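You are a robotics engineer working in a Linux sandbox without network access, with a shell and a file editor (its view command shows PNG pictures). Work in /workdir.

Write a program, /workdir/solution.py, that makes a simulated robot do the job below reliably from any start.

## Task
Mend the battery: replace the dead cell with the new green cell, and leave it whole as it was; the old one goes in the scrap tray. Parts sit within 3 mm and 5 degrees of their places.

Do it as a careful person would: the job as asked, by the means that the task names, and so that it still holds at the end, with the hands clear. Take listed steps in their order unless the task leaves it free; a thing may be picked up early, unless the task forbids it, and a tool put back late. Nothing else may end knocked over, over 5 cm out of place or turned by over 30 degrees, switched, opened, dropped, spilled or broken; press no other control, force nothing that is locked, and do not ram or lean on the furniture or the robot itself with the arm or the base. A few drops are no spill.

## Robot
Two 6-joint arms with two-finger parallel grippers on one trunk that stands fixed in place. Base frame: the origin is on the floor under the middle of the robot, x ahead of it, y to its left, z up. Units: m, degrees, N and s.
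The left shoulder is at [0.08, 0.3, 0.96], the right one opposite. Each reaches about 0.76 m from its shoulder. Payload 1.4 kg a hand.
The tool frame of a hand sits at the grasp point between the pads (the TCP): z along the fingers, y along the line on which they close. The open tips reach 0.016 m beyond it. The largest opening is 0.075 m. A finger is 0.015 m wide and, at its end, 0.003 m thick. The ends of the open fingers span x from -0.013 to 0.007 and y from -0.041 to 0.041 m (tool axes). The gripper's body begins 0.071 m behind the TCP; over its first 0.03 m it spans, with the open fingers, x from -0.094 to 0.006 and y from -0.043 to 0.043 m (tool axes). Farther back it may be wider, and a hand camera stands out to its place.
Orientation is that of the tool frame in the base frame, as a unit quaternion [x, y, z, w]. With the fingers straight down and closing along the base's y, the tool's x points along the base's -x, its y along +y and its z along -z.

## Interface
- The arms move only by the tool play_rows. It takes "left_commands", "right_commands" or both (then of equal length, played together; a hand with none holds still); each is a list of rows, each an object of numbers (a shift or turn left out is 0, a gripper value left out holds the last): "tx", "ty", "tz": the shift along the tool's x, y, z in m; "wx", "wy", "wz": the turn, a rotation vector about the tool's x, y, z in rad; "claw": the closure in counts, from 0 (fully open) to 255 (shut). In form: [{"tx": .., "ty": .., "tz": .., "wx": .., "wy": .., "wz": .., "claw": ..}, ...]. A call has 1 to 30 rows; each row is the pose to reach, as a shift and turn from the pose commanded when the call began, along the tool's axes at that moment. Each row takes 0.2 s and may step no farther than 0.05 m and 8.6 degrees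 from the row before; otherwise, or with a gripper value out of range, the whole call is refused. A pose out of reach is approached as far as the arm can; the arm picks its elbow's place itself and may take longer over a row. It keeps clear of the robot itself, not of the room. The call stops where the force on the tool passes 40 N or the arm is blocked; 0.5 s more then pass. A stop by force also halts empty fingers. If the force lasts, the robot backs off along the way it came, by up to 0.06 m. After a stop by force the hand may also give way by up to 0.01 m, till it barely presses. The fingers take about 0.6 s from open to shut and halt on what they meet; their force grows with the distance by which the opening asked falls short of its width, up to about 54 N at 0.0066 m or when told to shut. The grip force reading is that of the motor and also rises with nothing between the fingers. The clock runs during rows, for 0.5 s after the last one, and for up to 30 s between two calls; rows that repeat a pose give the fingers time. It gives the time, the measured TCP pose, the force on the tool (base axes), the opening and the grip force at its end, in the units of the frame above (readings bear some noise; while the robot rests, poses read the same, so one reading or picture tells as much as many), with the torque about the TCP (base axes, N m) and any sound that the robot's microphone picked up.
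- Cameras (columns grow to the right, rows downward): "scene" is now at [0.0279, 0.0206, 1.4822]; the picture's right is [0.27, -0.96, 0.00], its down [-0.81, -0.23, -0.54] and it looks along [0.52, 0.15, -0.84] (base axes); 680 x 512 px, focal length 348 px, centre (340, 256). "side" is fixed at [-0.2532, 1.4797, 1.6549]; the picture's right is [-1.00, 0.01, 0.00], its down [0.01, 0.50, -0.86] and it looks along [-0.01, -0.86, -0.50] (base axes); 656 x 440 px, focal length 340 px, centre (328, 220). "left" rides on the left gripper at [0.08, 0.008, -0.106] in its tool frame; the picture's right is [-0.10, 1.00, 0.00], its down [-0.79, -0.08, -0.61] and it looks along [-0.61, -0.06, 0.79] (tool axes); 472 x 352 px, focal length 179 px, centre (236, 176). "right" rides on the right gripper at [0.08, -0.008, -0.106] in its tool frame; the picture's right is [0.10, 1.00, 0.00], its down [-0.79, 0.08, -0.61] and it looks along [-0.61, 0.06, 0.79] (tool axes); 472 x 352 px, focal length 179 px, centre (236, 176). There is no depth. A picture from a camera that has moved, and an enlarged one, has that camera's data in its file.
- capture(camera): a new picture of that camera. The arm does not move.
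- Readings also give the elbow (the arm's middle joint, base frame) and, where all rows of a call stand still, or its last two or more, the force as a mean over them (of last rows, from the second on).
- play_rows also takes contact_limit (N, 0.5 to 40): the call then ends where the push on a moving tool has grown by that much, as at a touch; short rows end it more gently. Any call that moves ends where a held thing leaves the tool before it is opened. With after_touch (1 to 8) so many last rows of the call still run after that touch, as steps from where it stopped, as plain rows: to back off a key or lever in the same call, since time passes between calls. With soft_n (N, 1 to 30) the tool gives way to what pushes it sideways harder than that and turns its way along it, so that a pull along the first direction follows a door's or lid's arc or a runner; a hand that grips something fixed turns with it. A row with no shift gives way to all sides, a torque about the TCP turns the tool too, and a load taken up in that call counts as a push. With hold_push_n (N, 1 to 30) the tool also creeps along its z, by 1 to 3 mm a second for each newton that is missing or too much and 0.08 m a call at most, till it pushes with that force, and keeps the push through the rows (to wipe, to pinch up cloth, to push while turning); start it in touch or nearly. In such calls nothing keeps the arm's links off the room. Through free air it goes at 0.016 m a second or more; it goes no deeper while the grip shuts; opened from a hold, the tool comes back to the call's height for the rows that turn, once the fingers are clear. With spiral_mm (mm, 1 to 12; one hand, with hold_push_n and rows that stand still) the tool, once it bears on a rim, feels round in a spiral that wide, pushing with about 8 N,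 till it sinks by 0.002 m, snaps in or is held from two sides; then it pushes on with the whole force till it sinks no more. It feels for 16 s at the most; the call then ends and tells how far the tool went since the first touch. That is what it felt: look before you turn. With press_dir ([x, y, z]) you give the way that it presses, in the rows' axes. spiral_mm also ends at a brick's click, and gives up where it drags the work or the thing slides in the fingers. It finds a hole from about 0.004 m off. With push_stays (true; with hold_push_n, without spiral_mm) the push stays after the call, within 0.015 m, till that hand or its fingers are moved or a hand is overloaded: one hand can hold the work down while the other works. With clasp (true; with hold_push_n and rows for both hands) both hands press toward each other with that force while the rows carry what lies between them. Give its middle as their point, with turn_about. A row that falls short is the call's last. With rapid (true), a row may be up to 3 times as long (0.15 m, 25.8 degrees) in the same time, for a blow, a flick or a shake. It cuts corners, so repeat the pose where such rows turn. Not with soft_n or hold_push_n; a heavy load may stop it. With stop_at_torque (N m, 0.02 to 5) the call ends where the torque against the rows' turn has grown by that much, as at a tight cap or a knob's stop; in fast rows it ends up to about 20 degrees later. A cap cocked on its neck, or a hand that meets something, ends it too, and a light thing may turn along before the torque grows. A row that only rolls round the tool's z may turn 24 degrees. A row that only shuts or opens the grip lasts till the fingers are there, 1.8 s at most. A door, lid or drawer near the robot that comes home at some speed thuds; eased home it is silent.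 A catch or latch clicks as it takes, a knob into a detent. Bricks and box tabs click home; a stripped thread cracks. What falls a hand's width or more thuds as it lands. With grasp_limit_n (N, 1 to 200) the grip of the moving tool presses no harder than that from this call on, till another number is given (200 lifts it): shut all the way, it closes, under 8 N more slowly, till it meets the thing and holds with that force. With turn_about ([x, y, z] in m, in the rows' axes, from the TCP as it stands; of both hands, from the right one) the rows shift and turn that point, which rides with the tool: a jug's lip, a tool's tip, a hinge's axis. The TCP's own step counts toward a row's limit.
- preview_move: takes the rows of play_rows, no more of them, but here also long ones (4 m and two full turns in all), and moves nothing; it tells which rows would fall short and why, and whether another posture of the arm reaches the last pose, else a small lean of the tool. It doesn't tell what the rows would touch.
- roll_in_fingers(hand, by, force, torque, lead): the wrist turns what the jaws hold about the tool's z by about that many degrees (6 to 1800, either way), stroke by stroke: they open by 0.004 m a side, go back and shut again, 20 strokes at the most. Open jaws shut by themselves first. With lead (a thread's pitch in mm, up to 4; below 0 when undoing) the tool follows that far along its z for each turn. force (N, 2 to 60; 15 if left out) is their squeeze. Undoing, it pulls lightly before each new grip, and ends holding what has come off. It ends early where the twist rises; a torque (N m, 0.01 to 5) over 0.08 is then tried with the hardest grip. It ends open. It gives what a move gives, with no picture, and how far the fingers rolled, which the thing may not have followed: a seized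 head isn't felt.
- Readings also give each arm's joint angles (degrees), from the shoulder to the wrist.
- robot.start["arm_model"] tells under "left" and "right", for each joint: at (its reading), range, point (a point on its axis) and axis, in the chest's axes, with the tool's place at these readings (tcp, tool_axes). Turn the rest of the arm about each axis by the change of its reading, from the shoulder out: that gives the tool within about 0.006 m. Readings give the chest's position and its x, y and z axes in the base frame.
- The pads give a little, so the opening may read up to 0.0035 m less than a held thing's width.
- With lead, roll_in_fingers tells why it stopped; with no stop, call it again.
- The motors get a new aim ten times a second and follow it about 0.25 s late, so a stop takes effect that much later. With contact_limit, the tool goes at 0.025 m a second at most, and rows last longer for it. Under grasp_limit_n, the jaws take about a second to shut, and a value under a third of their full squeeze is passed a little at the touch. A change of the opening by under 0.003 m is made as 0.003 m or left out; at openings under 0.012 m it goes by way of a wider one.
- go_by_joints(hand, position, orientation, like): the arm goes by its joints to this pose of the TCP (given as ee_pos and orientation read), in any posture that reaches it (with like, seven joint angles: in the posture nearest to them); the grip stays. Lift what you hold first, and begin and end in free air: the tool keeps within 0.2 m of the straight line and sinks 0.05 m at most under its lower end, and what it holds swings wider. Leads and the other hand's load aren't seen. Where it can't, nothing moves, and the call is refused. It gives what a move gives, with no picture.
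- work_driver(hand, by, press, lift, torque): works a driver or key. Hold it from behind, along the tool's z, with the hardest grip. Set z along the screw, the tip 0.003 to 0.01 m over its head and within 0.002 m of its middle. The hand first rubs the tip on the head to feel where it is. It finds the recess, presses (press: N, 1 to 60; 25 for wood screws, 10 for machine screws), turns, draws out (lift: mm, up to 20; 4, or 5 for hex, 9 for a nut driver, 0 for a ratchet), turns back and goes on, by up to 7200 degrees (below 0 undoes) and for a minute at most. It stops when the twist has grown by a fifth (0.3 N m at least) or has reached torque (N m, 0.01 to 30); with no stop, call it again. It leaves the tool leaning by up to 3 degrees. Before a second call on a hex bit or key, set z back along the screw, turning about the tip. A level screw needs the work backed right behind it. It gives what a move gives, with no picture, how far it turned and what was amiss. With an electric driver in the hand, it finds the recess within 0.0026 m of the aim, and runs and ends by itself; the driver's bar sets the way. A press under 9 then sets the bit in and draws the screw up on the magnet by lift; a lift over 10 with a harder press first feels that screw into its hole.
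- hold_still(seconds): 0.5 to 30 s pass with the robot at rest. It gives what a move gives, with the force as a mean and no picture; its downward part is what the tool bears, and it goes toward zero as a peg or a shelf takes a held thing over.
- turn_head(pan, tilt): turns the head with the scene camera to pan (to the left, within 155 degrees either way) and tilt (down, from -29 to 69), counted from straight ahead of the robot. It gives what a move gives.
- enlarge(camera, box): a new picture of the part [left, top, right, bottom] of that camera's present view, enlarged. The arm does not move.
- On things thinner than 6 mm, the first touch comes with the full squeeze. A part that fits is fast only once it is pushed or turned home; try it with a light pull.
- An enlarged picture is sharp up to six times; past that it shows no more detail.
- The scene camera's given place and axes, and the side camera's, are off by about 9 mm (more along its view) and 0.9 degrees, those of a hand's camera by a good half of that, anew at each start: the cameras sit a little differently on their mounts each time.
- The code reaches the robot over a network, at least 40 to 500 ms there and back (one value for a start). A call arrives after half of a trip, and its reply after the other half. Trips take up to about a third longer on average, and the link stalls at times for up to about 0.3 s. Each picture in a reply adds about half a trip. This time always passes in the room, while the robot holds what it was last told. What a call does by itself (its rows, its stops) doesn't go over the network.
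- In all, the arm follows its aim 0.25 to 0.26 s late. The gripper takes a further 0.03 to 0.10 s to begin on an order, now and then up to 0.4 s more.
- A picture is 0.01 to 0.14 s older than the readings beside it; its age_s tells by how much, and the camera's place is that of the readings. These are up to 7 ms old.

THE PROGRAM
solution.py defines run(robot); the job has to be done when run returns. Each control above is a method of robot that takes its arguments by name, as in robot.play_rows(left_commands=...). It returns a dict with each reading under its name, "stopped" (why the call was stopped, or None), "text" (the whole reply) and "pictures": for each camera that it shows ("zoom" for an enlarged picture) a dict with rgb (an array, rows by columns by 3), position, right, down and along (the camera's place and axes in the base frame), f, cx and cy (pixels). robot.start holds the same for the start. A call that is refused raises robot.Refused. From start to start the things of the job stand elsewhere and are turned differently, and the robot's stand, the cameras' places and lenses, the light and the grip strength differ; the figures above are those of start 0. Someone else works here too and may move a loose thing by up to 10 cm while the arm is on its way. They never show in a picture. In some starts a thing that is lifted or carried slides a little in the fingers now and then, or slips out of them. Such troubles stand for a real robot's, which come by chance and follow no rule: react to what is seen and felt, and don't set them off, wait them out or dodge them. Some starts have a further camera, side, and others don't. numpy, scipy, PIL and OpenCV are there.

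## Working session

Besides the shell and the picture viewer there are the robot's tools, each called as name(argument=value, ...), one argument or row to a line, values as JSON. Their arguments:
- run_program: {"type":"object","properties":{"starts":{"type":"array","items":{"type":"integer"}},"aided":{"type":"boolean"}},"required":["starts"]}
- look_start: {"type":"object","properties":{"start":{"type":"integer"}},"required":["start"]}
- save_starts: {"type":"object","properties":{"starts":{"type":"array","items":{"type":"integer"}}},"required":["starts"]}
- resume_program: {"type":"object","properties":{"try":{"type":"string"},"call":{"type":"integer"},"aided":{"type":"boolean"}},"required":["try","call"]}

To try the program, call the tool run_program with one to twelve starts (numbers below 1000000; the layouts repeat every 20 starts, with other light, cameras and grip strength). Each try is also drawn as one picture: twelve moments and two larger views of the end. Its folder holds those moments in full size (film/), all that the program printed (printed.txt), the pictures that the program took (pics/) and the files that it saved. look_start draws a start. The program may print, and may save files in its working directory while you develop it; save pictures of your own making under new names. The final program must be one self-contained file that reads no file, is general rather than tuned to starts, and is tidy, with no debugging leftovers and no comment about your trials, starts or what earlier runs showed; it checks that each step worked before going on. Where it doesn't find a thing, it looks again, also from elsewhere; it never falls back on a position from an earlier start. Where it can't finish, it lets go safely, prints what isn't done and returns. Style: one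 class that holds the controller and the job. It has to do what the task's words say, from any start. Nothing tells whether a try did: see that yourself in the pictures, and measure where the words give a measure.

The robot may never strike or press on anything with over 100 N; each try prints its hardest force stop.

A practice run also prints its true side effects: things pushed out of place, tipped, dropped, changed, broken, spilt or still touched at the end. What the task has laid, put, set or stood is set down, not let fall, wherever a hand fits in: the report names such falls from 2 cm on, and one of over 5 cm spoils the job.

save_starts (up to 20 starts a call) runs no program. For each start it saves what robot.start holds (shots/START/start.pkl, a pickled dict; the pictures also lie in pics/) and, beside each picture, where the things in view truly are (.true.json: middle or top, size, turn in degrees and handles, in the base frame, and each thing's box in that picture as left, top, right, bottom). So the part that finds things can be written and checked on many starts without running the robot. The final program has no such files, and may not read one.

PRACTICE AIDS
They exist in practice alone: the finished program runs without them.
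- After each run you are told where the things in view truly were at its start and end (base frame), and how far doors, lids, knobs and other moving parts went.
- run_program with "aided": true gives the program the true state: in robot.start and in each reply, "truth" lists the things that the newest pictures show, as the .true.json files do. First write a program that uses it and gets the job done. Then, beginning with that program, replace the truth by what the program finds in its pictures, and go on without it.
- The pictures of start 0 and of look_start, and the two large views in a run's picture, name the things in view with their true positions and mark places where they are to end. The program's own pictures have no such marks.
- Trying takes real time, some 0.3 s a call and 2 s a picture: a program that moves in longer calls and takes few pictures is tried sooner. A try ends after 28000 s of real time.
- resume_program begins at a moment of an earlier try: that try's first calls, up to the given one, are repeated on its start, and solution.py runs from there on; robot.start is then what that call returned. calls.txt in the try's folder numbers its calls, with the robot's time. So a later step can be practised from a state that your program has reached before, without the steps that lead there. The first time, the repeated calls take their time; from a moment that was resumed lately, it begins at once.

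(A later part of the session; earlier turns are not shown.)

```bash
cd /workdir; cat src/a_head.py
```

```text
"""Mends the battery: takes off its cover and clamp strip, swaps the dead cell for the new one and closes it again.

Every thing is a few coloured solids whose outlines are fitted to the pictures. One Kalman filter holds the places
of the things together with the errors of the cameras and the arms, so each look also calibrates the robot. Grasps,
places to put things and the ways between them are chosen on a height map of the bench, made from the same pictures.
"""
from functools import cache
from itertools import combinations, product
from types import SimpleNamespace

import cv2
import numpy as np
from scipy.ndimage import distance_transform_edt
from scipy.spatial import ConvexHull
from scipy.spatial.transform import Rotation as Rot

TABLE_Z = 0.74
UP = np.array([0.0, 0.0, 1.0])
# ANY stands for a mirror or an unknown background: whatever differs from its neighbour. OTHER only hides things.
BENCH, BLACK, WHITE, GREEN, RED, BROWN, PINK, GREY, ANY, OTHER = range(10)
BENCH_RGB = np.array([100.0, 123.0, 144.0])
# Per colour: mean and spread of log(R/G) and of log(B/G), then the range of brightness.
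COLOURS = {BENCH: (-0.21, 0.07, 0.16, 0.07, 0.42, 1.5), BLACK: (0.02, 0.16, -0.03, 0.19, 0.0, 0.62),
           WHITE: (0.0, 0.07, -0.02, 0.08, 0.85, 9.0), GREEN: (-0.65, 0.36, -0.55, 0.30, 0.2, 2.2),
           RED: (1.2, 0.5, -0.08, 0.2, 0.25, 1.7), BROWN: (0.42, 0.17, -0.62, 0.30, 0.25, 1.7),
           PINK: (0.36, 0.13, 0.11, 0.08, 0.5, 2.0), GREY: (0.0, 0.1, 0.0, 0.12, 0.0, 0.9)}


# ---------------------------------------------------------------- geometry

def unit(v):
    return np.asarray(v, float) / np.linalg.norm(v, axis=-1, keepdims=True)


def turn(vector):
    return Rot.from_rotvec(vector).as_matrix()


def turn_of(R):
    return Rot.from_matrix(R).as_rotvec()


def about_z(degrees):
    return turn(np.multiply.outer(np.radians(degrees), UP))


def yaw_of(R):
    return np.degrees(np.arctan2(R[..., 1, 0], R[..., 0, 0]))


def wrap(degrees):
    return (degrees + 180.0) % 360.0 - 180.0


def skew(v):
    return np.cross(np.eye(3), v)


def poise(heading=0.0, lean=0.0, side=0.0):
    """Tool axes from above, its camera behind it as seen along the heading, the fingers tipped ahead and to the left."""
    angles = np.stack(np.broadcast_arrays(heading, side, -np.asarray(lean)), -1)
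    return Rot.from_euler("ZXY", angles, degrees=True).as_matrix() @ np.diag([-1.0, 1.0, -1.0])


# ---------------------------------------------------------------- shapes, given in mm

def hull(corners, colour, bevel=0.0):
    """A convex solid from its corners, grown by a rounded bevel."""
    corners = np.array(corners, float) / 1000.0
    shape = ConvexHull(corners)
    normals, creases = shape.equations[:, :3], []
    for i, neighbours in enumerate(shape.neighbors):
        for k, j in enumerate(neighbours):
            if j > i and normals[i] @ normals[j] < 0.9999:
                creases.append((*corners[np.delete(shape.simplices[i], k)], normals[i], normals[j]))
    planes = np.unique(shape.equations.round(7), axis=0) - [0, 0, 0, bevel / 1000.0]
    return SimpleNamespace(corners=corners, planes=planes, creases=creases, radius=bevel / 1000.0, colour=colour,
                           axis=None)


def box(x, y, z, colour, bevel=0.0):
    solid = hull(list(product(*[(min(span) + bevel, max(span) - bevel) for span in (x, y, z)])), colour, bevel)
    solid.corners = np.array(list(product(x, y, z))) / 1000.0
    return solid


def rod(x, radius, colour):
    """A cylinder round the x axis."""
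    axis = np.array([[x[0], 0, 0], [x[1], 0, 0]]) / 1000.0
    corners = np.array(list(product(x, (-radius, radius), (-radius, radius)))) / 1000.0
    planes = np.array([[-1, 0, 0, axis[0, 0]], [1, 0, 0, -axis[1, 0]]])
    return SimpleNamespace(corners=corners, planes=planes, creases=[], radius=radius / 1000.0, colour=colour, axis=axis)


def cell_shape(colour):
    """A cell about its middle; the red band marks its +x end, and the other end is bare metal."""
    return [rod((-32, 22.8), 9.25, colour), rod((22.8, 31.4), 9.25, RED), rod((31.4, 31.5), 9.2, colour),
            rod((-32.2, -32), 7.3, ANY)]


def shell_shape():
    """The shell about the middle of its underside, the connector toward +x: base, connector, board and end posts."""
    solids = [box((-124, 124), (-25, 25), (0, 8), BLACK, 1.2), box((120, 154), (-17, 17), (0, 16), BLACK, 1.4),
              box((-100, 100), (10.2, 21), (8, 9.5), GREEN)]
    for end in (-1, 1):
        solids.append(box((107.5 * end, 116 * end), (-14.5, 5.5), (8, 26.5), BLACK))
        solids.append(box((114 * end, 116 * end), (-14.5, 5.5), (26.5, 31), BLACK))
    return solids


def strip_shape():
    """The clamp strip about the middle of its underside: the part of the blade that shows white, and the handle."""
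    return [box((-113.3, 113.3), (-7, 7), (1.5, 3.1), WHITE, 0.3), box((-35.2, 35.2), (-6.2, 6.2), (3, 12.2), WHITE, 0.7)]


def cover_shape():
    """The cover about the middle of its rim, and its label."""
    return [box((-124, 124), (-25, 25), (0, 36), BLACK, 1.2), box((-75.2, 75.2), (-17.2, 17.2), (36, 36.1), WHITE)]


def tray_shape():
    """The tray about the middle of its underside: its floor, and its wall piece by piece."""
    ring = [(58.8, 35.5), (53, 41.3), (-53, 41.3), (-58.8, 35.5), (-58.8, -35.5), (-53, -41.3), (53, -41.3), (58.8, -35.5)]
    walls = [hull([(x * inward, y * inward, z) for x, y in pair for inward in (1, 0.96) for z in (1.2, 23.8)], RED, 1.2)
             for pair in zip(ring, ring[1:] + ring[:1])]
    return [box((-56, 56), (-38.5, 38.5), (0, 4), RED)] + walls


def finger_shape(width):
    """Both fingers in the tool's axes, at an opening given in m."""
    tip = [(x, y, 16) for x in (-3.5, 6.2) for y in (0, 2.6)]
    knuckle = [(-11.6, 0, 9), (6.6, 7.1, -10.5), (6.6, 0, -10.5)]
    root = [(5.7, 0, -56), (5.7, 26.9, -56), (-60.3, 0, -62), (-60.3, 8, -62)]
    return [hull([(x, side * (500 * width + y), z) for x, y, z in knuckle + rest], GREY)
            for side in (-1, 1) for rest in (tip, root)]


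def hand_shape():
    """The gripper's body, the wrist and the camera on its stalk, in the tool's axes."""
    return [box((-96, 10), (-46, 46), (-104, -54), OTHER), box((-115, -8), (-36, 36), (-250, -100), OTHER),
            box((-20, 94), (-22, 22), (-135, -110), OTHER)]


def trunk_shape():
    """The plate that the arms stand on, and their feet, in the base frame."""
    return [box((-70, 168), (-430, 430), (800, 874), OTHER)] + [box((15, 105), (y - 45, y + 45), (874, 1000), OTHER)
                                                                for y in (-300, 300)]


def points_of(solids):
    return np.vstack([solid.corners for solid in solids])


def corners_of(bodies):
    return np.vstack([body.p + points_of(body.solids) @ body.R.T for body in bodies])


def cloud_of(solids, step):
    """Points about that far apart all over some solids, their corners among them."""
    points = np.vstack([np.linspace(a, b, 2 + int(np.linalg.norm(a - b) / step))
                        for solid in solids for a, b in combinations(solid.corners, 2)])
    return np.vstack([points_of(solids), points[np.unique((points / step).round(), axis=0, return_index=True)[1]]])


@cache
def hand_cloud(width):
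    """Points all over the hand and its camera, at an opening given in m."""
    camera = box((73, 103), (-22, 22), (-130, -100), OTHER)
    return np.vstack([cloud_of(finger_shape(width), 0.012), cloud_of(hand_shape() + [camera], 0.035)])


# ---------------------------------------------------------------- pictures

def pixels_of(rgb):
    return cv2.blur(rgb, (3, 3))[::2, ::2].reshape(-1, 3) + 0.5


def tint_of(rgb):
    """A camera's colour cast, from a whole picture of it: the darkest parts are the robot's own grey."""
    pixels = pixels_of(rgb)
    dark = pixels[np.argsort(pixels.sum(1))[:len(pixels) // 7]]
    return np.median(dark / dark[:, 1:2], 0)


def bench_gain(rgb, tint):
    """Gains that give the bench top its standard colour, or None where too little of it shows."""
    pixels = pixels_of(rgb)
    r, g, b = (pixels / tint).T
    blue = (b > 1.25 * r) & (g > 1.12 * r) & (b > 1.06 * g) & (b < 2.1 * r) & (g > 55)
    return BENCH_RGB / np.median(pixels[blue], 0) if blue.mean() > 0.04 else None


def likeness(rgb):
    """How well balanced pixels match each colour, from 0 to 1, along a new last axis."""
    r, g, b = np.moveaxis(rgb + 4.0, -1, 0)
    u, v, light = np.log(r / g), np.log(b / g), (r + g + b - 12.0) / BENCH_RGB.sum()
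    out = np.zeros(rgb.shape[:-1] + (OTHER + 1,), np.float32)
    for colour, (u0, du, v0, dv, dim, bright) in COLOURS.items():
        far = ((u - u0) / du) ** 2 + ((v - v0) / dv) ** 2
        out[..., colour] = np.clip(np.minimum(light - dim, bright - light) / 0.12 + 0.5, 0, 1) / (1 + (far / 3) ** 3)
    out[..., BLACK] = np.maximum(out[..., BLACK], np.clip((0.3 - light) / 0.08, 0, 1))
    out[..., GREY] = np.maximum(out[..., GREY], out[..., BLACK])
    out[..., WHITE] = np.maximum(out[..., WHITE], np.clip((np.minimum(np.minimum(r, g), b) - 185) / 20, 0, 1))
    return out


def project(view, points):
    local = (np.asarray(points) - view.camera.p) @ view.camera.R
    return view.centre + view.f * local[..., :2] / np.maximum(local[..., 2:], 1e-3)


def rays(view, pixels):
    flat = (np.asarray(pixels, float) - view.centre) / view.f
    return unit(np.concatenate([flat, np.ones(flat.shape[:-1] + (1,))], -1) @ view.camera.R.T)


def inside(view, pixels, margin=0):
    return ((pixels >= margin) & (pixels <= view.size - 1 - margin)).all(-1)


def sample(image, pixels):
    flat = np.asarray(pixels, np.float32).reshape(len(pixels), -1, 2)
    out = cv2.remap(image, flat[..., 0], flat[..., 1], cv2.INTER_LINEAR, borderMode=cv2.BORDER_REPLICATE)
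    return out.reshape(np.shape(pixels)[:-1] + image.shape[2:])


def bench_grid(centre, half, step, height):
    """Level points round a centre; the first index runs along x, the second along y."""
    ticks = np.arange(-round(half / step), round(half / step) + 1) * step
    x, y = np.meshgrid(centre[0] + ticks, centre[1] + ticks, indexing="ij")
    return np.stack([x, y, np.full_like(x, height)], -1)


def cast(origin, ways, bodies):
    """Distance and colour of what each ray meets first; past the bodies lies the bench."""
    depth, colour = np.full(len(ways), 9.0), np.full(len(ways), BENCH)
    for body in bodies:
        start, all_ways = (origin - body.p) @ body.R, ways @ body.R
        for solid in body.solids:
            middle = solid.corners.mean(0)
            size = np.linalg.norm(solid.corners - middle, axis=1).max()
            close = np.flatnonzero((middle - start) @ (middle - start) - (all_ways @ (middle - start)) ** 2 < size ** 2)
            way = all_ways[close]
            rate = solid.planes[:, :3] @ way.T
            meet = -(solid.planes[:, :3] @ start + solid.planes[:, 3])[:, None] / np.where(rate == 0, 1e-12, rate)
            near, far = np.where(rate < 0, meet, -9.0).max(0), np.where(rate >= 0, meet, 9.0).min(0)
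            if solid.axis is not None:
                square, half = (way[:, 1:] ** 2).sum(1) + 1e-12, way[:, 1:] @ start[1:]
                chord = np.sqrt(np.maximum(half ** 2 - square * (start[1:] @ start[1:] - solid.radius ** 2), 0))
                near, far = np.maximum(near, (-half - chord) / square), np.minimum(far, (chord - half) / square)
            hit = (near < far) & (near > 0) & (near < depth[close])
            depth[close[hit]], colour[close[hit]] = near[hit], solid.colour
    return depth, colour


def outline(solid, eye, step):
    """Points and tangents along the outline of a solid as seen from the eye, in its body's axes."""
    points, tangents = [np.zeros((0, 3))], [np.zeros((0, 3))]
    lines = [(a, b, m + n) for a, b, m, n in solid.creases
             if ((eye - a) @ m > solid.radius) != ((eye - a) @ n > solid.radius)]
    if solid.axis is not None:
        angle = np.linspace(0, 2 * np.pi, int(np.clip(9 * solid.radius / step, 10, 36)), endpoint=False)
        ring = np.stack([0 * angle, np.cos(angle), np.sin(angle)], 1)
        for end, sign in zip(solid.axis, (-1, 1)):
            lines.append((*solid.axis, sign * np.cross([1, 0, 0], eye - end)))
            points.append(end + ring * solid.radius)
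            tangents.append(np.cross([1, 0, 0], ring))
    for a, b, outward in lines:
        length, along = np.linalg.norm(b - a), unit(b - a)
        count = int(np.clip(length / step, 1, 60))
        sight = eye - a - along * ((eye - a) @ along)
        side = unit(np.cross(along, sight))
        slant = min(solid.radius / np.linalg.norm(sight), 1.0)
        bulge = solid.radius * (side * np.sign(side @ outward) * np.sqrt(1 - slant ** 2) + unit(sight) * slant)
        points.append(a + bulge + np.outer((np.arange(count) + 0.7) / (count + 0.4), b - a))
        tangents.append(np.tile(along, (count, 1)))
    return np.vstack(points), np.vstack(tangents)


def expected_edge(view, body, scene, bench):
    """The points of a body's outline that should show between two colours; bench marks the bench on the map."""
    eye, finger = view.camera.p, body.solids[0].colour == GREY
    scale = view.f / np.linalg.norm(body.p - eye)
    parts = [outline(solid, (eye - body.p) @ body.R, 7 / scale) for solid in body.solids if solid.colour != OTHER]
    local, tangent = (np.vstack(column) for column in zip(*parts))
    world = body.p + local @ body.R.T
    pixel = project(view, world)
    along = project(view, world + 1e-4 * tangent @ body.R.T) - pixel
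    keep = inside(view, pixel, 5) & (np.linalg.norm(along, axis=1) > 1e-4)
    local, world, pixel, normal = local[keep], world[keep], pixel[keep], unit(along[keep])[:, ::-1] * [1, -1]
    across = pixel[:, None] + normal[:, None] * np.array([-3.5, -1.8, 0, 1.8, 3.5])[:, None]
    ways = rays(view, across)
    depth, colour = (a.reshape(-1, 5) for a in cast(eye, ways.reshape(-1, 3), scene))
    ground = eye + ways[:, 2] * (TABLE_Z - eye[2]) / np.minimum(ways[:, 2, 2:], -1e-3)
    unknown = (colour == BENCH) & (finger | ~bench[map_index(ground)])[:, None]
    colour[unknown] = ANY
    keep = ((depth[:, 2] > np.linalg.norm(world - eye, axis=1) - 0.003) & (colour != OTHER).all(1)
            & (colour[:, 0] == colour[:, 1]) & (colour[:, 3] == colour[:, 4]) & (colour[:, 1] != colour[:, 3])
            & ((colour == GREY).any(1) == finger) & ~np.isin(colour, (GREY, BLACK)).all(1))
    return SimpleNamespace(view=view, body=body, scale=scale, local=local[keep], pixel=pixel[keep], normal=normal[keep],
                           sides=colour[keep][:, [1, 3]], doubtful=unknown[keep].any(1))


def find_edge(edge, distance):
    """Looks across each expected point, up to that distance in m, for the step between its two colours.

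    A soft step may be a shadow's, so its place counts for less.
    """
    edge.reach = reach = int(np.clip(distance * edge.scale, 2, 60))
    offsets, rows = np.arange(-reach - 4, reach + 5), np.arange(len(edge.pixel))
    spots = edge.pixel[:, None] + edge.normal[:, None] * offsets[:, None]
    along = edge.normal[:, None, ::-1] * [1, -1]
    profile = sum(sample(edge.view.rgb, spots + k * along) for k in (-1.5, 0, 1.5)) / 3
    like = likeness(profile)
    shaded = (edge.sides != BLACK).all(1)
    like[shaded, :, BENCH] = like[shaded][..., [BENCH, GREY]].max(2)
    like[..., ANY] = 1 - like[rows, :, edge.sides.min(1)]
    before, after = (cv2.blur(like[rows, :, colours], (3, 1)) for colours in edge.sides.T)
    match = np.minimum(before[:, 1:-7], after[:, 7:-1])
    slope = np.linalg.norm(profile[:, 5:-3] - profile[:, 3:-5], axis=2)
    best = np.argmax(match * slope * (1 - 0.3 * (offsets[4:-4] / reach) ** 2), 1)
    window = profile[rows[:, None], best[:, None] + np.arange(1, 8)]
    step = window[:, 5:].mean(1) - window[:, :2].mean(1)
    rise = np.maximum((np.diff(window, axis=1) * step[:, None]).sum(2), 0)
    rise = np.maximum(rise - 0.2 * rise.max(1, keepdims=True), 0)
    shift = offsets[4:-4][best] + rise @ (np.arange(6) - 2.5) / (rise.sum(1) + 1e-9)
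    edge.found = edge.pixel + edge.normal * shift[:, None]
    sharpness = slope[rows, best] / (np.linalg.norm(window[:, 6] - window[:, 0], axis=1) + 1e-9)
    edge.blur = np.clip(1 + (0.58 - sharpness) / 0.03, 1, 6)
    edge.good = (match[rows, best] > 0.45) & (slope[rows, best] > 14) & inside(edge.view, edge.found, 3)
    return edge


def misfit(edge):
    """Per point: the error in pixels, its noise, and how it grows with a shift and turn of the body in its axes."""
    view, body = edge.view, edge.body
    world = body.p + edge.local @ body.R.T
    seen = (world - view.camera.p) @ view.camera.R
    slope = np.c_[edge.normal, -(edge.normal * seen[:, :2]).sum(1) / seen[:, 2]] * view.f / seen[:, 2:]
    slope = slope @ view.camera.R.T @ body.R
    error = ((project(view, world) - edge.found) * edge.normal).sum(1)
    return error, np.hypot(edge.blur, 0.0006 * view.f / seen[:, 2]), np.c_[slope, np.cross(edge.local, slope)]


def twist_of(frame):
    """Turns a shift and turn in a frame's axes into a twist about the base frame's origin."""
    return np.block([[frame.R, skew(frame.p) @ frame.R], [np.zeros((3, 3)), frame.R]])


def colour_map(view, grid, step):
    """The likeness of each colour at the points of a grid."""
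    blur = 0.4 * step * view.f / np.linalg.norm(grid.mean((0, 1)) - view.camera.p)
    return likeness(sample(cv2.GaussianBlur(view.rgb, (0, 0), max(blur, 0.3)), project(view, grid)))


def match_on_bench(view, parts, others, centre, radius, yaws):
    """The likeliest places of a thing, made of these parts, that lies on the bench: (score, middle, yaw), best first."""
    root, eye = parts[0], view.camera.p
    corners = np.vstack([(part.p + points_of(part.solids) @ part.R.T - root.p) @ root.R for part in parts])
    size = np.linalg.norm(corners[:, :2], axis=1).max()
    step, height = max(0.002, size / 40), TABLE_Z + 0.6 * np.ptp(corners[:, 2])
    patch = bench_grid(centre, size + np.ptp(corners[:, 2]) * 0.7 + 4 * step, step, height)
    grid = bench_grid(centre, step * (len(patch) // 2 + round(radius / step)), step, height)
    like = colour_map(view, grid, step)
    hidden = cast(eye, unit(grid - eye).reshape(-1, 3), others)[1].reshape(grid.shape[:2]) != BENCH
    like[hidden | ~inside(view, project(view, grid))] = 0.3
    ways, found = unit(patch - eye).reshape(-1, 3), []
    for yaw in yaws:
        at, R = np.r_[centre[:2], TABLE_Z - corners[:, 2].min()], about_z(yaw) @ root.R.T
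        ghosts = [SimpleNamespace(p=at + R @ (part.p - root.p), R=R @ part.R, solids=part.solids) for part in parts]
        colour = cast(eye, ways, ghosts)[1].reshape(patch.shape[:2])
        away = distance_transform_edt(colour == BENCH)
        colour[(away > 0) & ((away < 1.5) | (away > 4))] = OTHER
        masks = {c: (colour == c).astype(np.float32) for c in set(np.unique(colour)) - {ANY, OTHER}}
        weights = {c: min(mask.sum(), 400.0) ** 0.3 for c, mask in masks.items()}
        score = sum(cv2.matchTemplate(np.ascontiguousarray(like[..., c]), mask, cv2.TM_CCORR) * weights[c] / mask.sum()
                    for c, mask in masks.items()) / sum(weights.values())
        spot = np.unravel_index(np.argmax(score), score.shape)
        found.append((score[spot], at + np.r_[(np.array(spot) - len(score) // 2) * step, 0], yaw))
    return sorted(found, key=lambda entry: -entry[0])


# ---------------------------------------------------------------- the map of the bench

MAP_STEP = 0.004
MAP = bench_grid((0.45, 0.15), 0.5, MAP_STEP, TABLE_Z)
TALLEST, LOW, SHEET_SLOPE = 0.3, 0.016, 2.2


def map_index(points):
    index = np.clip(((points[..., :2] - MAP[0, 0, :2]) / MAP_STEP).round().astype(int), 0, len(MAP) - 1)
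    return index[..., 0], index[..., 1]


def covered(shape, pixels):
    """A mask of the convex hull of some pixels."""
    outer = cv2.convexHull(np.clip(pixels, -9999, 9999).round().astype(np.int32))
    return cv2.fillConvexPoly(np.zeros(shape, np.uint8), outer, 1) > 0


def shadow_of(points):
    """The part of the map that lies under the convex hull of some points."""
    return covered(MAP.shape[:2], np.stack(map_index(points)[::-1], -1))


def widen(image, radius):
    disc = cv2.getStructuringElement(cv2.MORPH_ELLIPSE, (2 * round(radius) + 1,) * 2)
    return cv2.dilate(image.astype(np.float32), disc)


def silhouette(view, bodies):
    mask = np.zeros(view.rgb.shape[:2], bool)
    for corners in [body.p + solid.corners @ body.R.T for body in bodies for solid in body.solids]:
        if ((corners - view.camera.p) @ view.camera.R[:, 2]).min() > 0.02:
            mask |= covered(mask.shape, project(view, corners))
    return mask


def clutter_in(view, things, trunk):
    """How high things other than these can stand on the map, going by one view.

    A spot in the air is free where the bench or a known thing shows behind it. Pink plates are low, as is what lies
    right by the trunk, and large white sheets lean back from their feet.
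    """
    like, eye = likeness(cv2.blur(view.rgb, (3, 3))), view.camera.p
    scale = view.f / (eye[2] - TABLE_Z)
    clear = (like[..., BENCH] > 0.3) | (widen(silhouette(view, things), 2 + 0.005 * scale) > 0)
    low = widen((like[..., PINK] > 0.5) | silhouette(view, [trunk]), 2 + 0.004 * scale) > 0
    tops = cv2.medianBlur(np.where(clear, 0.0, np.where(low, LOW, TALLEST)).astype(np.float32), 5)
    sheet = cv2.GaussianBlur(like[..., WHITE] * ~clear, (0, 0), 0.015 * scale)

    def seen(image, points, otherwise):
        pixels = project(view, points)
        return np.where(inside(view, pixels), sample(image, pixels), otherwise)

    heights, away = np.full(MAP.shape[:2], TALLEST), unit((MAP - eye) * [1, 1, 0] + 1e-9)
    for level in np.r_[np.arange(0.27, 0.03, -0.015), 0.024, LOW, 0.008, 0.0]:
        free = seen(tops, MAP + level * UP, TALLEST) < level + 0.001
        free |= (seen(sheet, MAP + level * UP, 0) > 0.5) & (seen(tops, MAP - away * level / SHEET_SLOPE, TALLEST) < 0.001)
        heights[free] = level
    return np.where(heights > 0, widen(heights, 2), 0)


def headroom(maps, chain, cloud, p, R):
    """Per height map and pose of an arm's tool: how far a cloud in its axes keeps above what the map shows.

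    The motor on the wrist counts too; it sticks out away from the shoulder, however the hand is rolled.
    """
    wrist = p + R @ (-0.044, 0, -0.166)
    across = unit(np.cross(UP, wrist - chain.points[0]))
    out = unit(np.cross(R[..., 2], across))
    motor = np.array(list(product((0.04, 0.086), (-0.03, 0, 0.03), (-0.03, 0.03))))
    points = np.concatenate([p[:, None] + cloud @ np.swapaxes(R, 1, 2),
                             wrist[:, None] + motor @ np.stack([out, across, np.cross(out, across)], 1)], 1)
    index = map_index(points)
    return np.array([(points[..., 2] - TABLE_Z - heights[index]).min(1) for heights in maps])


# ---------------------------------------------------------------- arms

def chain_of(model, chest):
    """An arm's joints; the elbow is kept bent, since a stretched arm is hard to control."""
    used = np.linalg.norm(model["axis"], axis=1) > 0.5
    limits = np.radians(model["range"])[used].T
    limits[0, 2] = np.radians(28)
    return SimpleNamespace(used=used, at=np.radians(model["at"])[used], limits=limits,
                           points=np.array(model["point"])[used] + chest, axes=unit(np.array(model["axis"])[used]),
                           p=np.array(model["tcp"]) + chest, R=turn(turn_of(np.array(model["tool_axes"]).T)))


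def forward(chain, angles):
    """The tool's place and axes at these joint angles (one set or many), with the joints' places and axes."""
    R = np.broadcast_to(np.eye(3), angles.shape[:-1] + (3, 3))
    shift, points, axes = np.zeros(R.shape[:-1]), [], []
    for point, axis, angle in zip(chain.points, chain.axes, np.moveaxis(angles - chain.at, -1, 0)):
        points.append(R @ point + shift)
        axes.append(R @ axis)
        R = R @ turn(np.multiply.outer(angle, axis))
        shift = points[-1] - R @ point
    return R @ chain.p + shift, R @ chain.R, np.stack(points, -2), np.stack(axes, -2)


def inverse(chain, p, R, seed=None):
    """Joint angles for tool poses (one or many), and how far in m they fall short. The place counts before the turn."""
    low, high = chain.limits if seed is None else (seed - 1, seed + 1)
    if seed is None:
        way, known = p - chain.points[0], chain.p - chain.points[0]
        seed = np.tile(np.radians([0.0, 40.0, 75.0, 50.0, 90.0, 0.0]), p.shape[:-1] + (1,))
        seed[..., 0] = chain.at[0] + chain.axes[0, 2] * (np.arctan2(way[..., 1], way[..., 0]) - np.arctan2(known[1], known[0]))
    angles = seed
    for _ in range(25):
        at, axes_now, points, axes = forward(chain, angles)
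        error = np.concatenate([p - at, 0.1 * turn_of(R @ np.swapaxes(axes_now, -1, -2))], -1)
        if np.abs(error).max(initial=0) < 1e-6:
            break
        slope = np.concatenate([np.cross(axes, at[..., None, :] - points), 0.1 * axes], -1)
        for _ in range(2):
            change = np.linalg.solve(slope @ np.swapaxes(slope, -1, -2) + 2e-5 * np.eye(6), slope @ error[..., None])[..., 0]
            slope[angles == np.where(change > 0, high, low)] = 0
        angles = np.clip(angles + change / np.maximum(1.0, np.abs(change).max(-1, keepdims=True) / 0.35), low, high)
    return angles, np.linalg.norm(error, axis=-1)


def limbs_of(chain, angles):
    """Rough bodies for the upper arm, the forearm and the wrist."""
    _, _, points, axes = forward(chain, angles)
    return [SimpleNamespace(p=a, R=np.c_[unit(b - a), axes[1], np.cross(unit(b - a), axes[1])],
                            solids=[box((-45, 1000 * np.linalg.norm(b - a) + 45), (-42, 42), depth, OTHER)])
            for a, b, depth in zip(points[1:], points[2:], ((-45, 45), (-35, 90), (-45, 45)))]


def claw_for(opening):
    return int(round(255 * np.clip(1 - opening / 0.075, 0, 1)))
```

```bash
cd /workdir; cat src/b_core.py
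```

```text
# ---------------------------------------------------------------- the job

# How far a frame may be from where it is thought to be: three shifts in mm, three turns in degrees.
FIXED = (0.02, 0.02, 0.02, 0.01, 0.01, 0.01)
SEATED = (0.3, 0.3, 0.2, 0.2, 0.1, 0.15)
LYING = (15, 15, 0.2, 0.1, 0.1, 6)
PROPPED = (15, 15, 3, 0.1, 5, 8)
NUDGED = (3, 3, 0, 0, 0, 1.5)
HELD = (4, 1, 3, 2, 5, 1.5)
SLID = (1, 0, 1, 0.2, 1.5, 0.2)
LOOSE = (3, 3, 3, 3, 2, 2)
FALLEN = (8, 8, 5, 8, 5, 8)
SLACK = (1.2, 1.2, 1.2, 0.5, 0.5, 0.5)
PICTURE_BIAS = (0.15, 0.15, 0.15, 0.08, 0.08, 0.08)
# Where the parts sit in the shell, and where the right hand holds it down: on top of the connector.
COVER_SEAT = (0.0, 0.0, 0.008)
STRIP_SEAT = (0.0, -0.0045, 0.0265)
CELL_SEATS = [(x, -0.0045, 0.0172) for x in (-0.07, 0.0, 0.07)]
PRESS_SPOT = (0.137, 0.0, 0.018)
# How the parts are handled. rest: the height of the origin when lying; waist: that of the grasp over the origin;
# pinch: how far past the TCP that point lies; opening and breadth: the fingers' gap before and in the grasp;
# span: how far off its middle it can be held; hover: the height from which it goes straight into its seat;
# pushes: what to try in turn till it is home; pull: where along it, and at what lean, it comes out of its catches.
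FIRM = [dict(force=20), dict(force=25, spiral_mm=4), dict(force=30)]
LIGHT = [dict(force=8, spiral_mm=3)]
COVER = dict(rest=0.0, waist=0.021, pinch=0.004, opening=0.075, breadth=0.05, span=0.06, leans=(0, 10, 20, 30),
             hover=0.009, pushes=FIRM, pull=(0.06, 30))
STRIP = dict(rest=0.0, waist=0.008, pinch=0.011, opening=0.032, breadth=0.0125, span=0.024, leans=(0, 10, 20, 30),
             hover=0.008, pushes=FIRM, pull=(0.015, 18))
CELL = dict(rest=0.00925, waist=0.0, pinch=0.012, opening=0.032, breadth=0.0185, span=0.022,
            leans=(-14, -7, 0, 10, 20, 28, 35), hover=0.016, pushes=LIGHT, pull=None)
TRAY_INSIDE = np.array([0.055, 0.0375])
# The hands' poses out of the way, and the left hand's when it searches the bench.
PARKS = {"left": (np.array([0.22, 0.44, 0.97]), poise(20)), "right": (np.array([0.24, -0.18, 0.96]), poise(10))}
LOOKOUTS = [(np.array([0.3, y, 0.95]), poise(heading)) for y, heading in ((0.2, 70), (0.3, 0), (0.1, -30))]
# Margins round other things in m, and what it costs a hand to come within each.
MARGINS = {0.0: np.inf, 0.004: 10, 0.012: 1, 0.024: 1}
# Shares of a thing's outline that have to be found for it to count as seen, and as clearly seen.
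FAIR_SCORE, GOOD_SCORE = 0.5, 0.65


def variance(spread):
    return np.r_[np.array(spread[:3]) / 1000.0, np.radians(spread[3:])] ** 2


class BatteryMender:
    """The controller and the job. A step that does not work raises RuntimeError."""

    def __init__(self, robot):
        self.robot, self.reading, self.sounds = robot, robot.start, ""
        self.frames, self.things, self.cov = [], [], np.zeros((0, 0))
        self.trunk = SimpleNamespace(p=np.zeros(3), R=np.eye(3), solids=trunk_shape())
        self.clutter, self.bench = np.full(MAP.shape[:2], TALLEST), np.ones(MAP.shape[:2], bool)
        self.neck = self.add(None, FIXED)
        self.cameras = {"scene": self.add(self.neck, (7, 7, 9, 0.7, 0.7, 0.7))}
        self.lenses = dict(robot.start["pictures"])
        self.tints = {camera: tint_of(lens["rgb"]) for camera, lens in self.lenses.items()}
        self.gains = {camera: 1 / tint for camera, tint in self.tints.items()}
        self.neck.at, self.neck.axes = self.camera_pose(self.lenses["scene"])
        self.left, self.right = self.arms = [self.add_arm(hand) for hand in ("left", "right")]
        self.shell = self.add_thing("battery", shell_shape(), rest=0.0)
        self.cover = self.add_thing("cover", cover_shape(), COVER_SEAT, **COVER)
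        self.strip = self.add_thing("clamp strip", strip_shape(), STRIP_SEAT, **STRIP)
        self.cells = [self.add_thing("cell", cell_shape(GREEN), seat, **CELL) for seat in CELL_SEATS]
        self.new_cell = self.add_thing("new cell", cell_shape(GREEN), **CELL)
        self.tray = self.add_thing("scrap tray", tray_shape(), rest=0.0)
        self.dead_cell = self.home = None
        self.least_score, self.failed = FAIR_SCORE, []
        self.note(robot.start)

    # ------------------------------------------------------------ what is known, and how well

    def add(self, parent, spread, solids=(), at=(0, 0, 0), axes=np.eye(3), chain=None):
        """A new frame, whose place in its parent's axes (with a chain: whose joints' errors) the filter estimates."""
        first = len(self.cov)
        frame = SimpleNamespace(slot=slice(first, first + 6), parent=parent, at=np.array(at, float), axes=axes,
                                solids=list(solids), chain=chain, errors=np.zeros(6))
        self.frames.append(frame)
        self.cov = np.pad(self.cov, (0, 6))
        self.cov[frame.slot, frame.slot] = np.diag(np.radians(spread) ** 2 if chain else variance(spread))
        return frame

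    def add_thing(self, name, solids, seat=None, **handling):
        """A thing that lies somewhere on the bench, or a part that sits in its seat in the shell."""
        thing = self.add(self.shell, SEATED, solids, seat) if seat else self.add(None, LYING, solids)
        vars(thing).update(handling, name=name, known=bool(seat), seen=bool(seat), fast=bool(seat),
                           seat=(thing.at, thing.axes))
        self.things.append(thing)
        return thing

    def add_arm(self, hand):
        chain = chain_of(self.reading["arm_model"][hand], np.array(self.reading["chest position"]))
        base = self.add(None, (4, 4, 4, 0.01, 0.01, 0.01))
        joints = self.add(base, (0.6, 0.6, 0.7, 2.5, 2.5, 2.5), chain=chain)
        tool = self.add(joints, SLACK, hand_shape())
        fingers = self.add(tool, FIXED)
        (p, R), (eye, axes) = self.tool_reading(hand), self.camera_pose(self.lenses[hand])
        mount = (eye - p) @ R, R.T @ axes
        self.cameras[hand] = self.add(tool, (4.5, 4.5, 4.5, 0.45, 0.45, 0.45), (), *mount)
        return SimpleNamespace(hand=hand, chain=chain, base=base, joints=joints, tool=tool, fingers=fingers, p=p, R=R,
                               mount=mount, aligned=False, grasp=None)

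    @staticmethod
    def camera_pose(picture):
        return np.array(picture["position"]), turn(turn_of(np.stack([picture[k] for k in ("right", "down", "along")], 1)))

    def tool_reading(self, hand):
        return np.array(self.reading[hand + "_ee_pos"]), Rot.from_quat(self.reading[hand + "_orientation"]).as_matrix()

    def note(self, reply):
        """Takes in a call's readings. What was learnt about an arm's slack fades as the arm moves."""
        self.reading = {**self.reading, **reply}
        self.sounds += str(reply.get("heard") or "")
        for arm in self.arms:
            p, R = self.tool_reading(arm.hand)
            keep = np.exp(-np.linalg.norm(p - arm.p) / 0.15 - np.linalg.norm(turn_of(R @ arm.R.T)))
            slot, arm.p, arm.R = arm.tool.slot, p, R
            arm.tool.at, arm.tool.axes = keep * arm.tool.at, turn(keep * turn_of(arm.tool.axes))
            self.cov[slot] *= keep
            self.cov[:, slot] *= keep
            self.cov[slot, slot] += np.diag(variance(SLACK)) * (1 - keep ** 2)
            seed = np.radians(self.reading[arm.hand + "_joint angles"])[arm.chain.used]
            arm.joints.angles = inverse(arm.chain, p, R, seed)[0]
            arm.width, arm.force = self.reading[arm.hand + "_width"], self.reading[arm.hand + "_force"]
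            arm.fingers.solids = finger_shape(arm.width)
        self.update()
        return reply

    def update(self):
        """Works out each frame's pose in the base frame (p, R), and how the filter's state moves it (J)."""
        world = SimpleNamespace(p=np.zeros(3), R=np.eye(3), J=np.zeros((6, len(self.cov))))
        for frame in sorted(self.frames, key=lambda f: len(self.lineage(f))):
            parent = frame.parent or world
            frame.J = parent.J.copy()
            if frame.chain:
                frame.at, frame.axes, points, axes = forward(frame.chain, frame.angles + frame.errors)
                frame.J[:, frame.slot] = twist_of(parent) @ np.c_[np.cross(points, axes), axes].T
            frame.p, frame.R = parent.p + parent.R @ frame.at, parent.R @ frame.axes
            if not frame.chain:
                frame.J[:, frame.slot] = twist_of(frame)

    def lineage(self, frame):
        return [frame] + self.lineage(frame.parent) if frame else []

    def parts_of(self, thing):
        """The thing and all that sits in it."""
        return [thing] + [part for part in self.things if part.parent is thing]

    def whole_of(self, thing):
        return self.shell if thing.parent is self.shell else thing

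    def holder_of(self, thing):
        return next((arm for arm in self.arms if thing.parent is arm.tool), None)

    def load_of(self, arm):
        return next((thing for thing in self.things if thing.parent is arm.tool), None)

    def battery_lies_flat(self):
        return self.shell.parent is None and self.shell.p[2] < TABLE_Z + 0.004

    def seat_of(self, part, above=0.0):
        return self.shell.p + self.shell.R @ part.seat[0] + above * UP, self.shell.R @ part.seat[1]

    def off_seat(self, part):
        """How far each end of a part is from its place, in the shell's axes."""
        (p, R), ends = self.seat_of(part), np.outer([-1, 1], [points_of(part.solids)[:, 0].max(), 0, 0])
        return (part.p - p + ends @ (part.R - R).T) @ self.shell.R

    def put(self, thing, parent, p, R, spread):
        """Gives a thing a new parent and a new pose in the base frame, and forgets what was known of the old one."""
        thing.parent = parent
        thing.at, thing.axes = ((p - parent.p) @ parent.R, parent.R.T @ R) if parent else (p, R)
        self.cov[thing.slot] = self.cov[:, thing.slot] = 0
        self.cov[thing.slot, thing.slot] = np.diag(variance(spread))
        self.update()

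    def lay(self, thing, p, yaw):
        """Takes a thing to lie there on the bench; a cell may be propped on something low."""
        self.put(thing, None, np.r_[p[:2], TABLE_Z + thing.rest], about_z(yaw), PROPPED if thing.rest else LYING)

    def loosen(self, thing, spread, times=1):
        """Allows for a thing having moved by about so much."""
        self.cov[thing.slot, thing.slot] += np.diag(variance(spread)) * times ** 2

    def nudge(self, change):
        for frame in self.frames:
            own = change[frame.slot]
            if frame.chain:
                frame.errors = frame.errors + own
            else:
                frame.at, frame.axes = frame.at + frame.axes @ own[:3], frame.axes @ turn(own[3:])
        self.update()

    def snapshot(self):
        return self.cov.copy(), [dict(vars(frame)) for frame in self.frames]

    def restore(self, snapshot):
        self.cov = snapshot[0].copy()
        for frame, state in zip(self.frames, snapshot[1]):
            vars(frame).update(state)

    # ------------------------------------------------------------ seeing

    def known_things(self):
        return [thing for thing in self.things if thing.known and self.whole_of(thing).known]

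    def scene(self):
        return self.known_things() + [self.trunk] + [part for arm in self.arms for part in
                                                     [arm.tool, arm.fingers] + limbs_of(arm.chain, arm.joints.angles)]

    def shoot(self, camera, points=None):
        """A view from that camera, enlarged round these points if any are given."""
        lens, frame = self.lenses[camera], self.cameras[camera]
        size = np.array(lens["rgb"].shape[1::-1], float)
        if points is None:
            picture = self.note(self.robot.capture(camera=camera))["pictures"][camera]
        else:
            whole = SimpleNamespace(camera=frame, f=lens["f"], centre=np.array([lens["cx"], lens["cy"]]))
            pixels = np.clip(project(whole, points), 0, size)
            pad = 0.04 * lens["f"] / np.linalg.norm(np.mean(points, 0) - frame.p)
            half = size * np.clip(((np.ptp(pixels, axis=0) + pad) / size).max(), 1 / 6, 1) / 2
            middle = np.clip((pixels.min(0) + pixels.max(0)) / 2, half, size - half)
            corners = np.r_[middle - half, middle + half].round().astype(int).tolist()
            picture = self.note(self.robot.enlarge(camera=camera, box=corners))["pictures"]["zoom"]
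        eye, axes = self.camera_pose(picture)
        if camera == "scene":
            self.neck.at, self.neck.axes = eye, axes
            self.update()
        else:
            at, mounted = getattr(self, camera).mount
            R = axes @ mounted.T
            self.note({camera + "_ee_pos": eye - R @ at, camera + "_orientation": Rot.from_matrix(R).as_quat()})
        gain = bench_gain(picture["rgb"], self.tints[camera])
        self.gains[camera] = self.gains[camera] if gain is None else gain
        rgb = (picture["rgb"] * self.gains[camera]).astype(np.float32)
        return SimpleNamespace(rgb=rgb, camera=frame, f=picture["f"], size=np.array(rgb.shape[1::-1]),
                               centre=np.array([picture["cx"], picture["cy"]]) - 0.5)

    def fit(self, views, things, reach, guess=None):
        """Corrects the filter till the things' outlines lie on the edges in the views, looking that far in m for them.

        A guess is a change of the state from which to begin. Returns the edges, each point marked as found or not.
        """
        stiffness, moved = np.linalg.inv(self.cov), np.zeros(len(self.cov)) if guess is None else guess.copy()
        self.nudge(moved)
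        bodies = [body for body in self.things if body in things or body.parent in things]
        for distance in (reach, reach / 2, max(reach / 4, 0.002)):
            scene = self.scene()
            edges = [expected_edge(view, body, scene, self.bench) for view in views
                     for body in bodies + [arm.fingers for arm in self.arms if arm.tool is view.camera.parent]]
            edges = [find_edge(edge, distance) for edge in edges if len(edge.pixel)]
            for softness in (0.6, 0.35, 0.2, 0.1):
                matrix, pull = stiffness.copy(), stiffness @ moved
                for edge in edges:
                    error, noise, rows = misfit(edge)
                    weight = edge.good / noise ** 2 / (1 + (error / np.maximum(softness * edge.reach, 0.6 * noise)) ** 2) ** 2
                    firm = rows.T @ (rows * weight[:, None])
                    ease = np.linalg.inv(np.eye(6) + firm * variance(PICTURE_BIAS))
                    link = np.linalg.solve(twist_of(edge.body), edge.body.J - edge.view.camera.J)
                    matrix += link.T @ ease @ firm @ link
                    pull += link.T @ ease @ rows.T @ (weight * error)
                change = -np.linalg.solve(matrix, pull)
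                self.nudge(change)
                moved += change
        self.cov = np.linalg.inv((matrix + matrix.T) / 2)
        for edge in edges:
            error, noise, rows = misfit(edge)
            edge.good &= np.abs(error) < 2 * noise
            edge.across = np.abs(rows[:, 0]) > np.abs(rows[:, 1])
            edge.telling = edge.good | ~edge.doubtful
        return edges

    def score(self, thing, edges, trust=0):
        """The share of a thing's expected outline that was found; the edges that run across it count for half.

        So many points are taken on trust, which lets a thing pass that is hidden.
        """
        counts = np.zeros((2, 2))
        for edge in edges:
            if edge.body in self.parts_of(thing):
                np.add.at(counts, (edge.across.astype(int), edge.good.astype(int)), edge.telling)
        return np.sqrt(np.prod((counts[:, 1] + [0, 1] + trust) / (counts.sum(1) + [1, 2] + trust)))

    def views_of(self, things, arm=None):
        return [self.shoot("scene", corners_of(things))] + ([self.shoot(arm.hand)] if arm else [])

    def missing_in(self, views, things, untouched=None):
        """Fits the things in the views, and returns those that do not show where they should."""
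        before, fits = self.snapshot(), []
        for reach, doubt, favour in ((0.004, 1, 0.04), (0.012, 3, 0.0)):
            for thing in things:
                spread = SLID if self.holder_of(thing) else FIXED if thing.parent or thing is untouched else NUDGED
                self.loosen(thing, spread, doubt)
            edges = self.fit(views, things, reach)
            fits.append((favour, np.array([self.score(thing, edges, trust=3) for thing in things]), self.snapshot()))
            self.restore(before)
        _, scores, state = max(fits, key=lambda fit: fit[0] + np.log(fit[1]).sum())
        missing = [thing for thing, score in zip(things, scores) if score < self.least_score]
        if not missing:
            self.restore(state)
            return []
        rest = [thing for thing in things if thing not in missing]
        missing += self.missing_in(views, rest, untouched) if rest else []
        return [thing for thing in missing if not (self.holder_of(thing) and self.search_hand(thing, views))]

    @staticmethod
    def report(missing):
        for thing in missing:
            thing.known = False
        if missing:
            raise RuntimeError(f"the {missing[0].name} is not where it should be")

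    def look(self, things, arm=None, untouched=None):
        """Fits the things in new pictures from the head and that arm's hand, and checks that they are there."""
        views = self.views_of(things, arm)
        self.report(self.missing_in(views, things, untouched))
        return views

    def look_round(self, arm=None):
        """Checks that nobody has moved what lies on the bench, and fits what the hand holds as well as it shows."""
        things = [thing for thing in self.known_things() if thing.parent is not self.shell]
        self.report([thing for thing in self.missing_in(self.views_of(things, arm), things) if not self.holder_of(thing)])

    def align_eye(self, arm, thing):
        """The first look of a hand's camera, when the arm may still be degrees off: the thing is searched for."""
        view, yaw = self.shoot(arm.hand), yaw_of(thing.R)
        _, middle, seen = match_on_bench(view, self.parts_of(thing), [arm.tool, arm.fingers], thing.p, 0.055,
                                         yaw + np.arange(-12, 13, 3))[0]
        link = np.linalg.solve(twist_of(thing), thing.J - view.camera.J)[[0, 1, 5]]
        off = np.r_[((middle - thing.p) @ thing.R)[:2], np.radians(seen - yaw)]
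        before, fits = self.snapshot(), []
        guess = self.cov @ link.T @ np.linalg.solve(link @ self.cov @ link.T, off)
        for share, reach in product((1, 0), (0.012, 0.025)):
            fits.append((self.score(thing, self.fit([view], [thing], reach, share * guess)), self.snapshot()))
            self.restore(before)
        score, state = max(fits, key=lambda fit: fit[0])
        self.report([thing] if score < self.least_score else [])
        self.restore(state)
        arm.aligned = True

    def search(self, thing, camera, centre, radius, least=FAIR_SCORE):
        """Looks for a thing within a radius round a spot on the bench, and tells whether it was found.

        One that has gone astray may have come to lie with an end on something; among clutter it has to show better.
        """
        thing.known, astray = False, thing.seen
        stances = [(FIXED, 0.08)] + [(PROPPED, 0.0)] * astray
        view = self.shoot(camera, bench_grid(centre, radius, radius, TABLE_Z).reshape(-1, 3) if camera == "scene" else None)
        length, breadth = points_of(thing.solids).max(0)[:2]
        span = 90 if thing in (self.cover, self.strip, self.tray) else 180
        yaws = yaw_of(thing.R) + np.arange(-span, span, min(np.degrees(breadth / length), 10))
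        others = [body for body in self.scene() if body is not self.tray or thing is not self.dead_cell]
        guesses = match_on_bench(view, self.parts_of(thing), others, centre, radius, yaws)
        before, tried, found = self.snapshot(), [], []
        for match, p, yaw in guesses:
            if match < max(0.4, guesses[0][0] - 0.15) or len(tried) == 4:
                break
            if all(np.linalg.norm(p - q) > 0.02 or abs(wrap(yaw - other)) > 30 for q, other in tried):
                tried.append((p, yaw))
                self.lay(thing, p, yaw)
                thing.known = thing.seen = True
                close, guess = self.shoot(camera, corners_of([thing])), self.snapshot()
                for spread, favour in stances:
                    self.loosen(thing, spread)
                    score = self.score(thing, self.fit([close], [thing], 0.012))
                    if score > least + 0.1 * (astray and self.clutter[map_index(p)] > 0):
                        found.append((match + score + favour, self.snapshot()))
                    self.restore(guess)
                self.restore(before)
        if found:
            self.restore(max(found, key=lambda entry: entry[0])[1])
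        return thing.known

    def try_poses(self, thing, parent, poses, spread, views):
        """Fits a thing from each of these poses, and keeps the best fit if that shows it clearly."""
        before, fits = self.snapshot(), []
        for pose in poses:
            self.put(thing, parent, *pose, spread)
            thing.known = True
            fits.append((self.score(thing, self.fit(views, [self.whole_of(thing)], 0.012)), self.snapshot()))
            self.restore(before)
        score, state = max(fits, key=lambda fit: fit[0])
        if score > GOOD_SCORE:
            self.restore(state)
        return score > GOOD_SCORE

    def search_hand(self, thing, views):
        """Looks for a thing that may have slid far in the fingers that still hold it."""
        poses = [(thing.p + along * thing.R[:, 0] - down * UP, thing.R)
                 for along, down in product((-0.018, 0, 0.018), (0.004, 0.022))]
        return self.try_poses(thing, thing.parent, poses, HELD, views)

    def search_shell(self, part, arm):
        """Looks for a part that may have fallen on the shell: in its seat, tipped off it, or below where it was last."""
        if part in (self.shell, self.tray) or np.linalg.norm((part.p - self.shell.p)[:2]) > 0.13:
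            return False
        views, (p, R), roll = self.views_of([self.shell, part], arm), self.seat_of(part), 0 if part.rest else 0.35
        tipped = [(p + self.shell.R @ (0, 0.014 * side, 0.008), R @ turn((-roll * side, 0, 0))) for side in (-1, 1)]
        below = [(np.r_[part.p[:2], p[2] + above], part.R) for above in (0.002, 0.016)]
        if self.try_poses(part, self.shell, [(p, R)] + tipped + below, FALLEN, views) and abs(part.at[1]) > 0.03:
            self.put(part, None, part.p, part.R, FALLEN)
        return part.known

    def find(self, thing):
        """Searches for a thing: round its last place, then all over the bench with the arms away, then from elsewhere."""
        near = [arm for arm in self.arms if arm.aligned and not self.parked(arm)]
        if thing.seen and (self.search_shell(thing, near[0] if near else None) or any(
                self.search(thing, camera, thing.p, 0.13, GOOD_SCORE) for camera in ["scene"] + [arm.hand for arm in near])):
            return
        self.park(*self.arms)
        if self.search(thing, "scene", MAP.mean((0, 1)), 0.33):
            return
        for p, R in LOOKOUTS:
            self.travel(self.left, p, R)
            if self.search(thing, "left", p - 0.06 * R[:, 0], 0.2) or self.search(thing, "scene", MAP.mean((0, 1)), 0.45):
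                return
        raise RuntimeError(f"the {thing.name} cannot be found")

    def sort_cells(self, views):
        """Tells the dead cell from the green ones by its colour, and which way each cell's red band points."""
        ring = [(y, z) for y in (-0.005, 0, 0.005) for z in (-0.002, 0.005)]

        def share(cell, along, colour):
            points, shares = cell.p + np.array([(x, *rest) for x in along for rest in ring]) @ cell.R.T, []
            for view in views:
                pixels = project(view, points)
                met = cast(view.camera.p, unit(points - view.camera.p), self.scene())[1]
                shares += list(likeness(sample(view.rgb, pixels))[inside(view, pixels) & np.isin(met, (GREEN, RED, BROWN)), colour])
            return np.mean(shares) if shares else 0.5

        greens = np.array([share(cell, np.linspace(-0.018, 0.018, 9), GREEN) for cell in self.cells])
        if greens.min() > 0.4 * np.median(greens):
            raise RuntimeError("no cell looks dead")
        for cell in self.cells:
            if share(cell, [-0.029, -0.027, -0.025], RED) > share(cell, [0.025, 0.027, 0.029], RED) + 0.3:
                cell.seat = (cell.seat[0], cell.seat[1] @ about_z(180))
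                self.put(cell, self.shell, *self.seat_of(cell), SEATED)
        self.dead_cell = self.cells[np.argmin(greens)]
        self.dead_cell.name, self.dead_cell.solids = "dead cell", cell_shape(BROWN)
        self.new_cell.seat = self.dead_cell.seat
```

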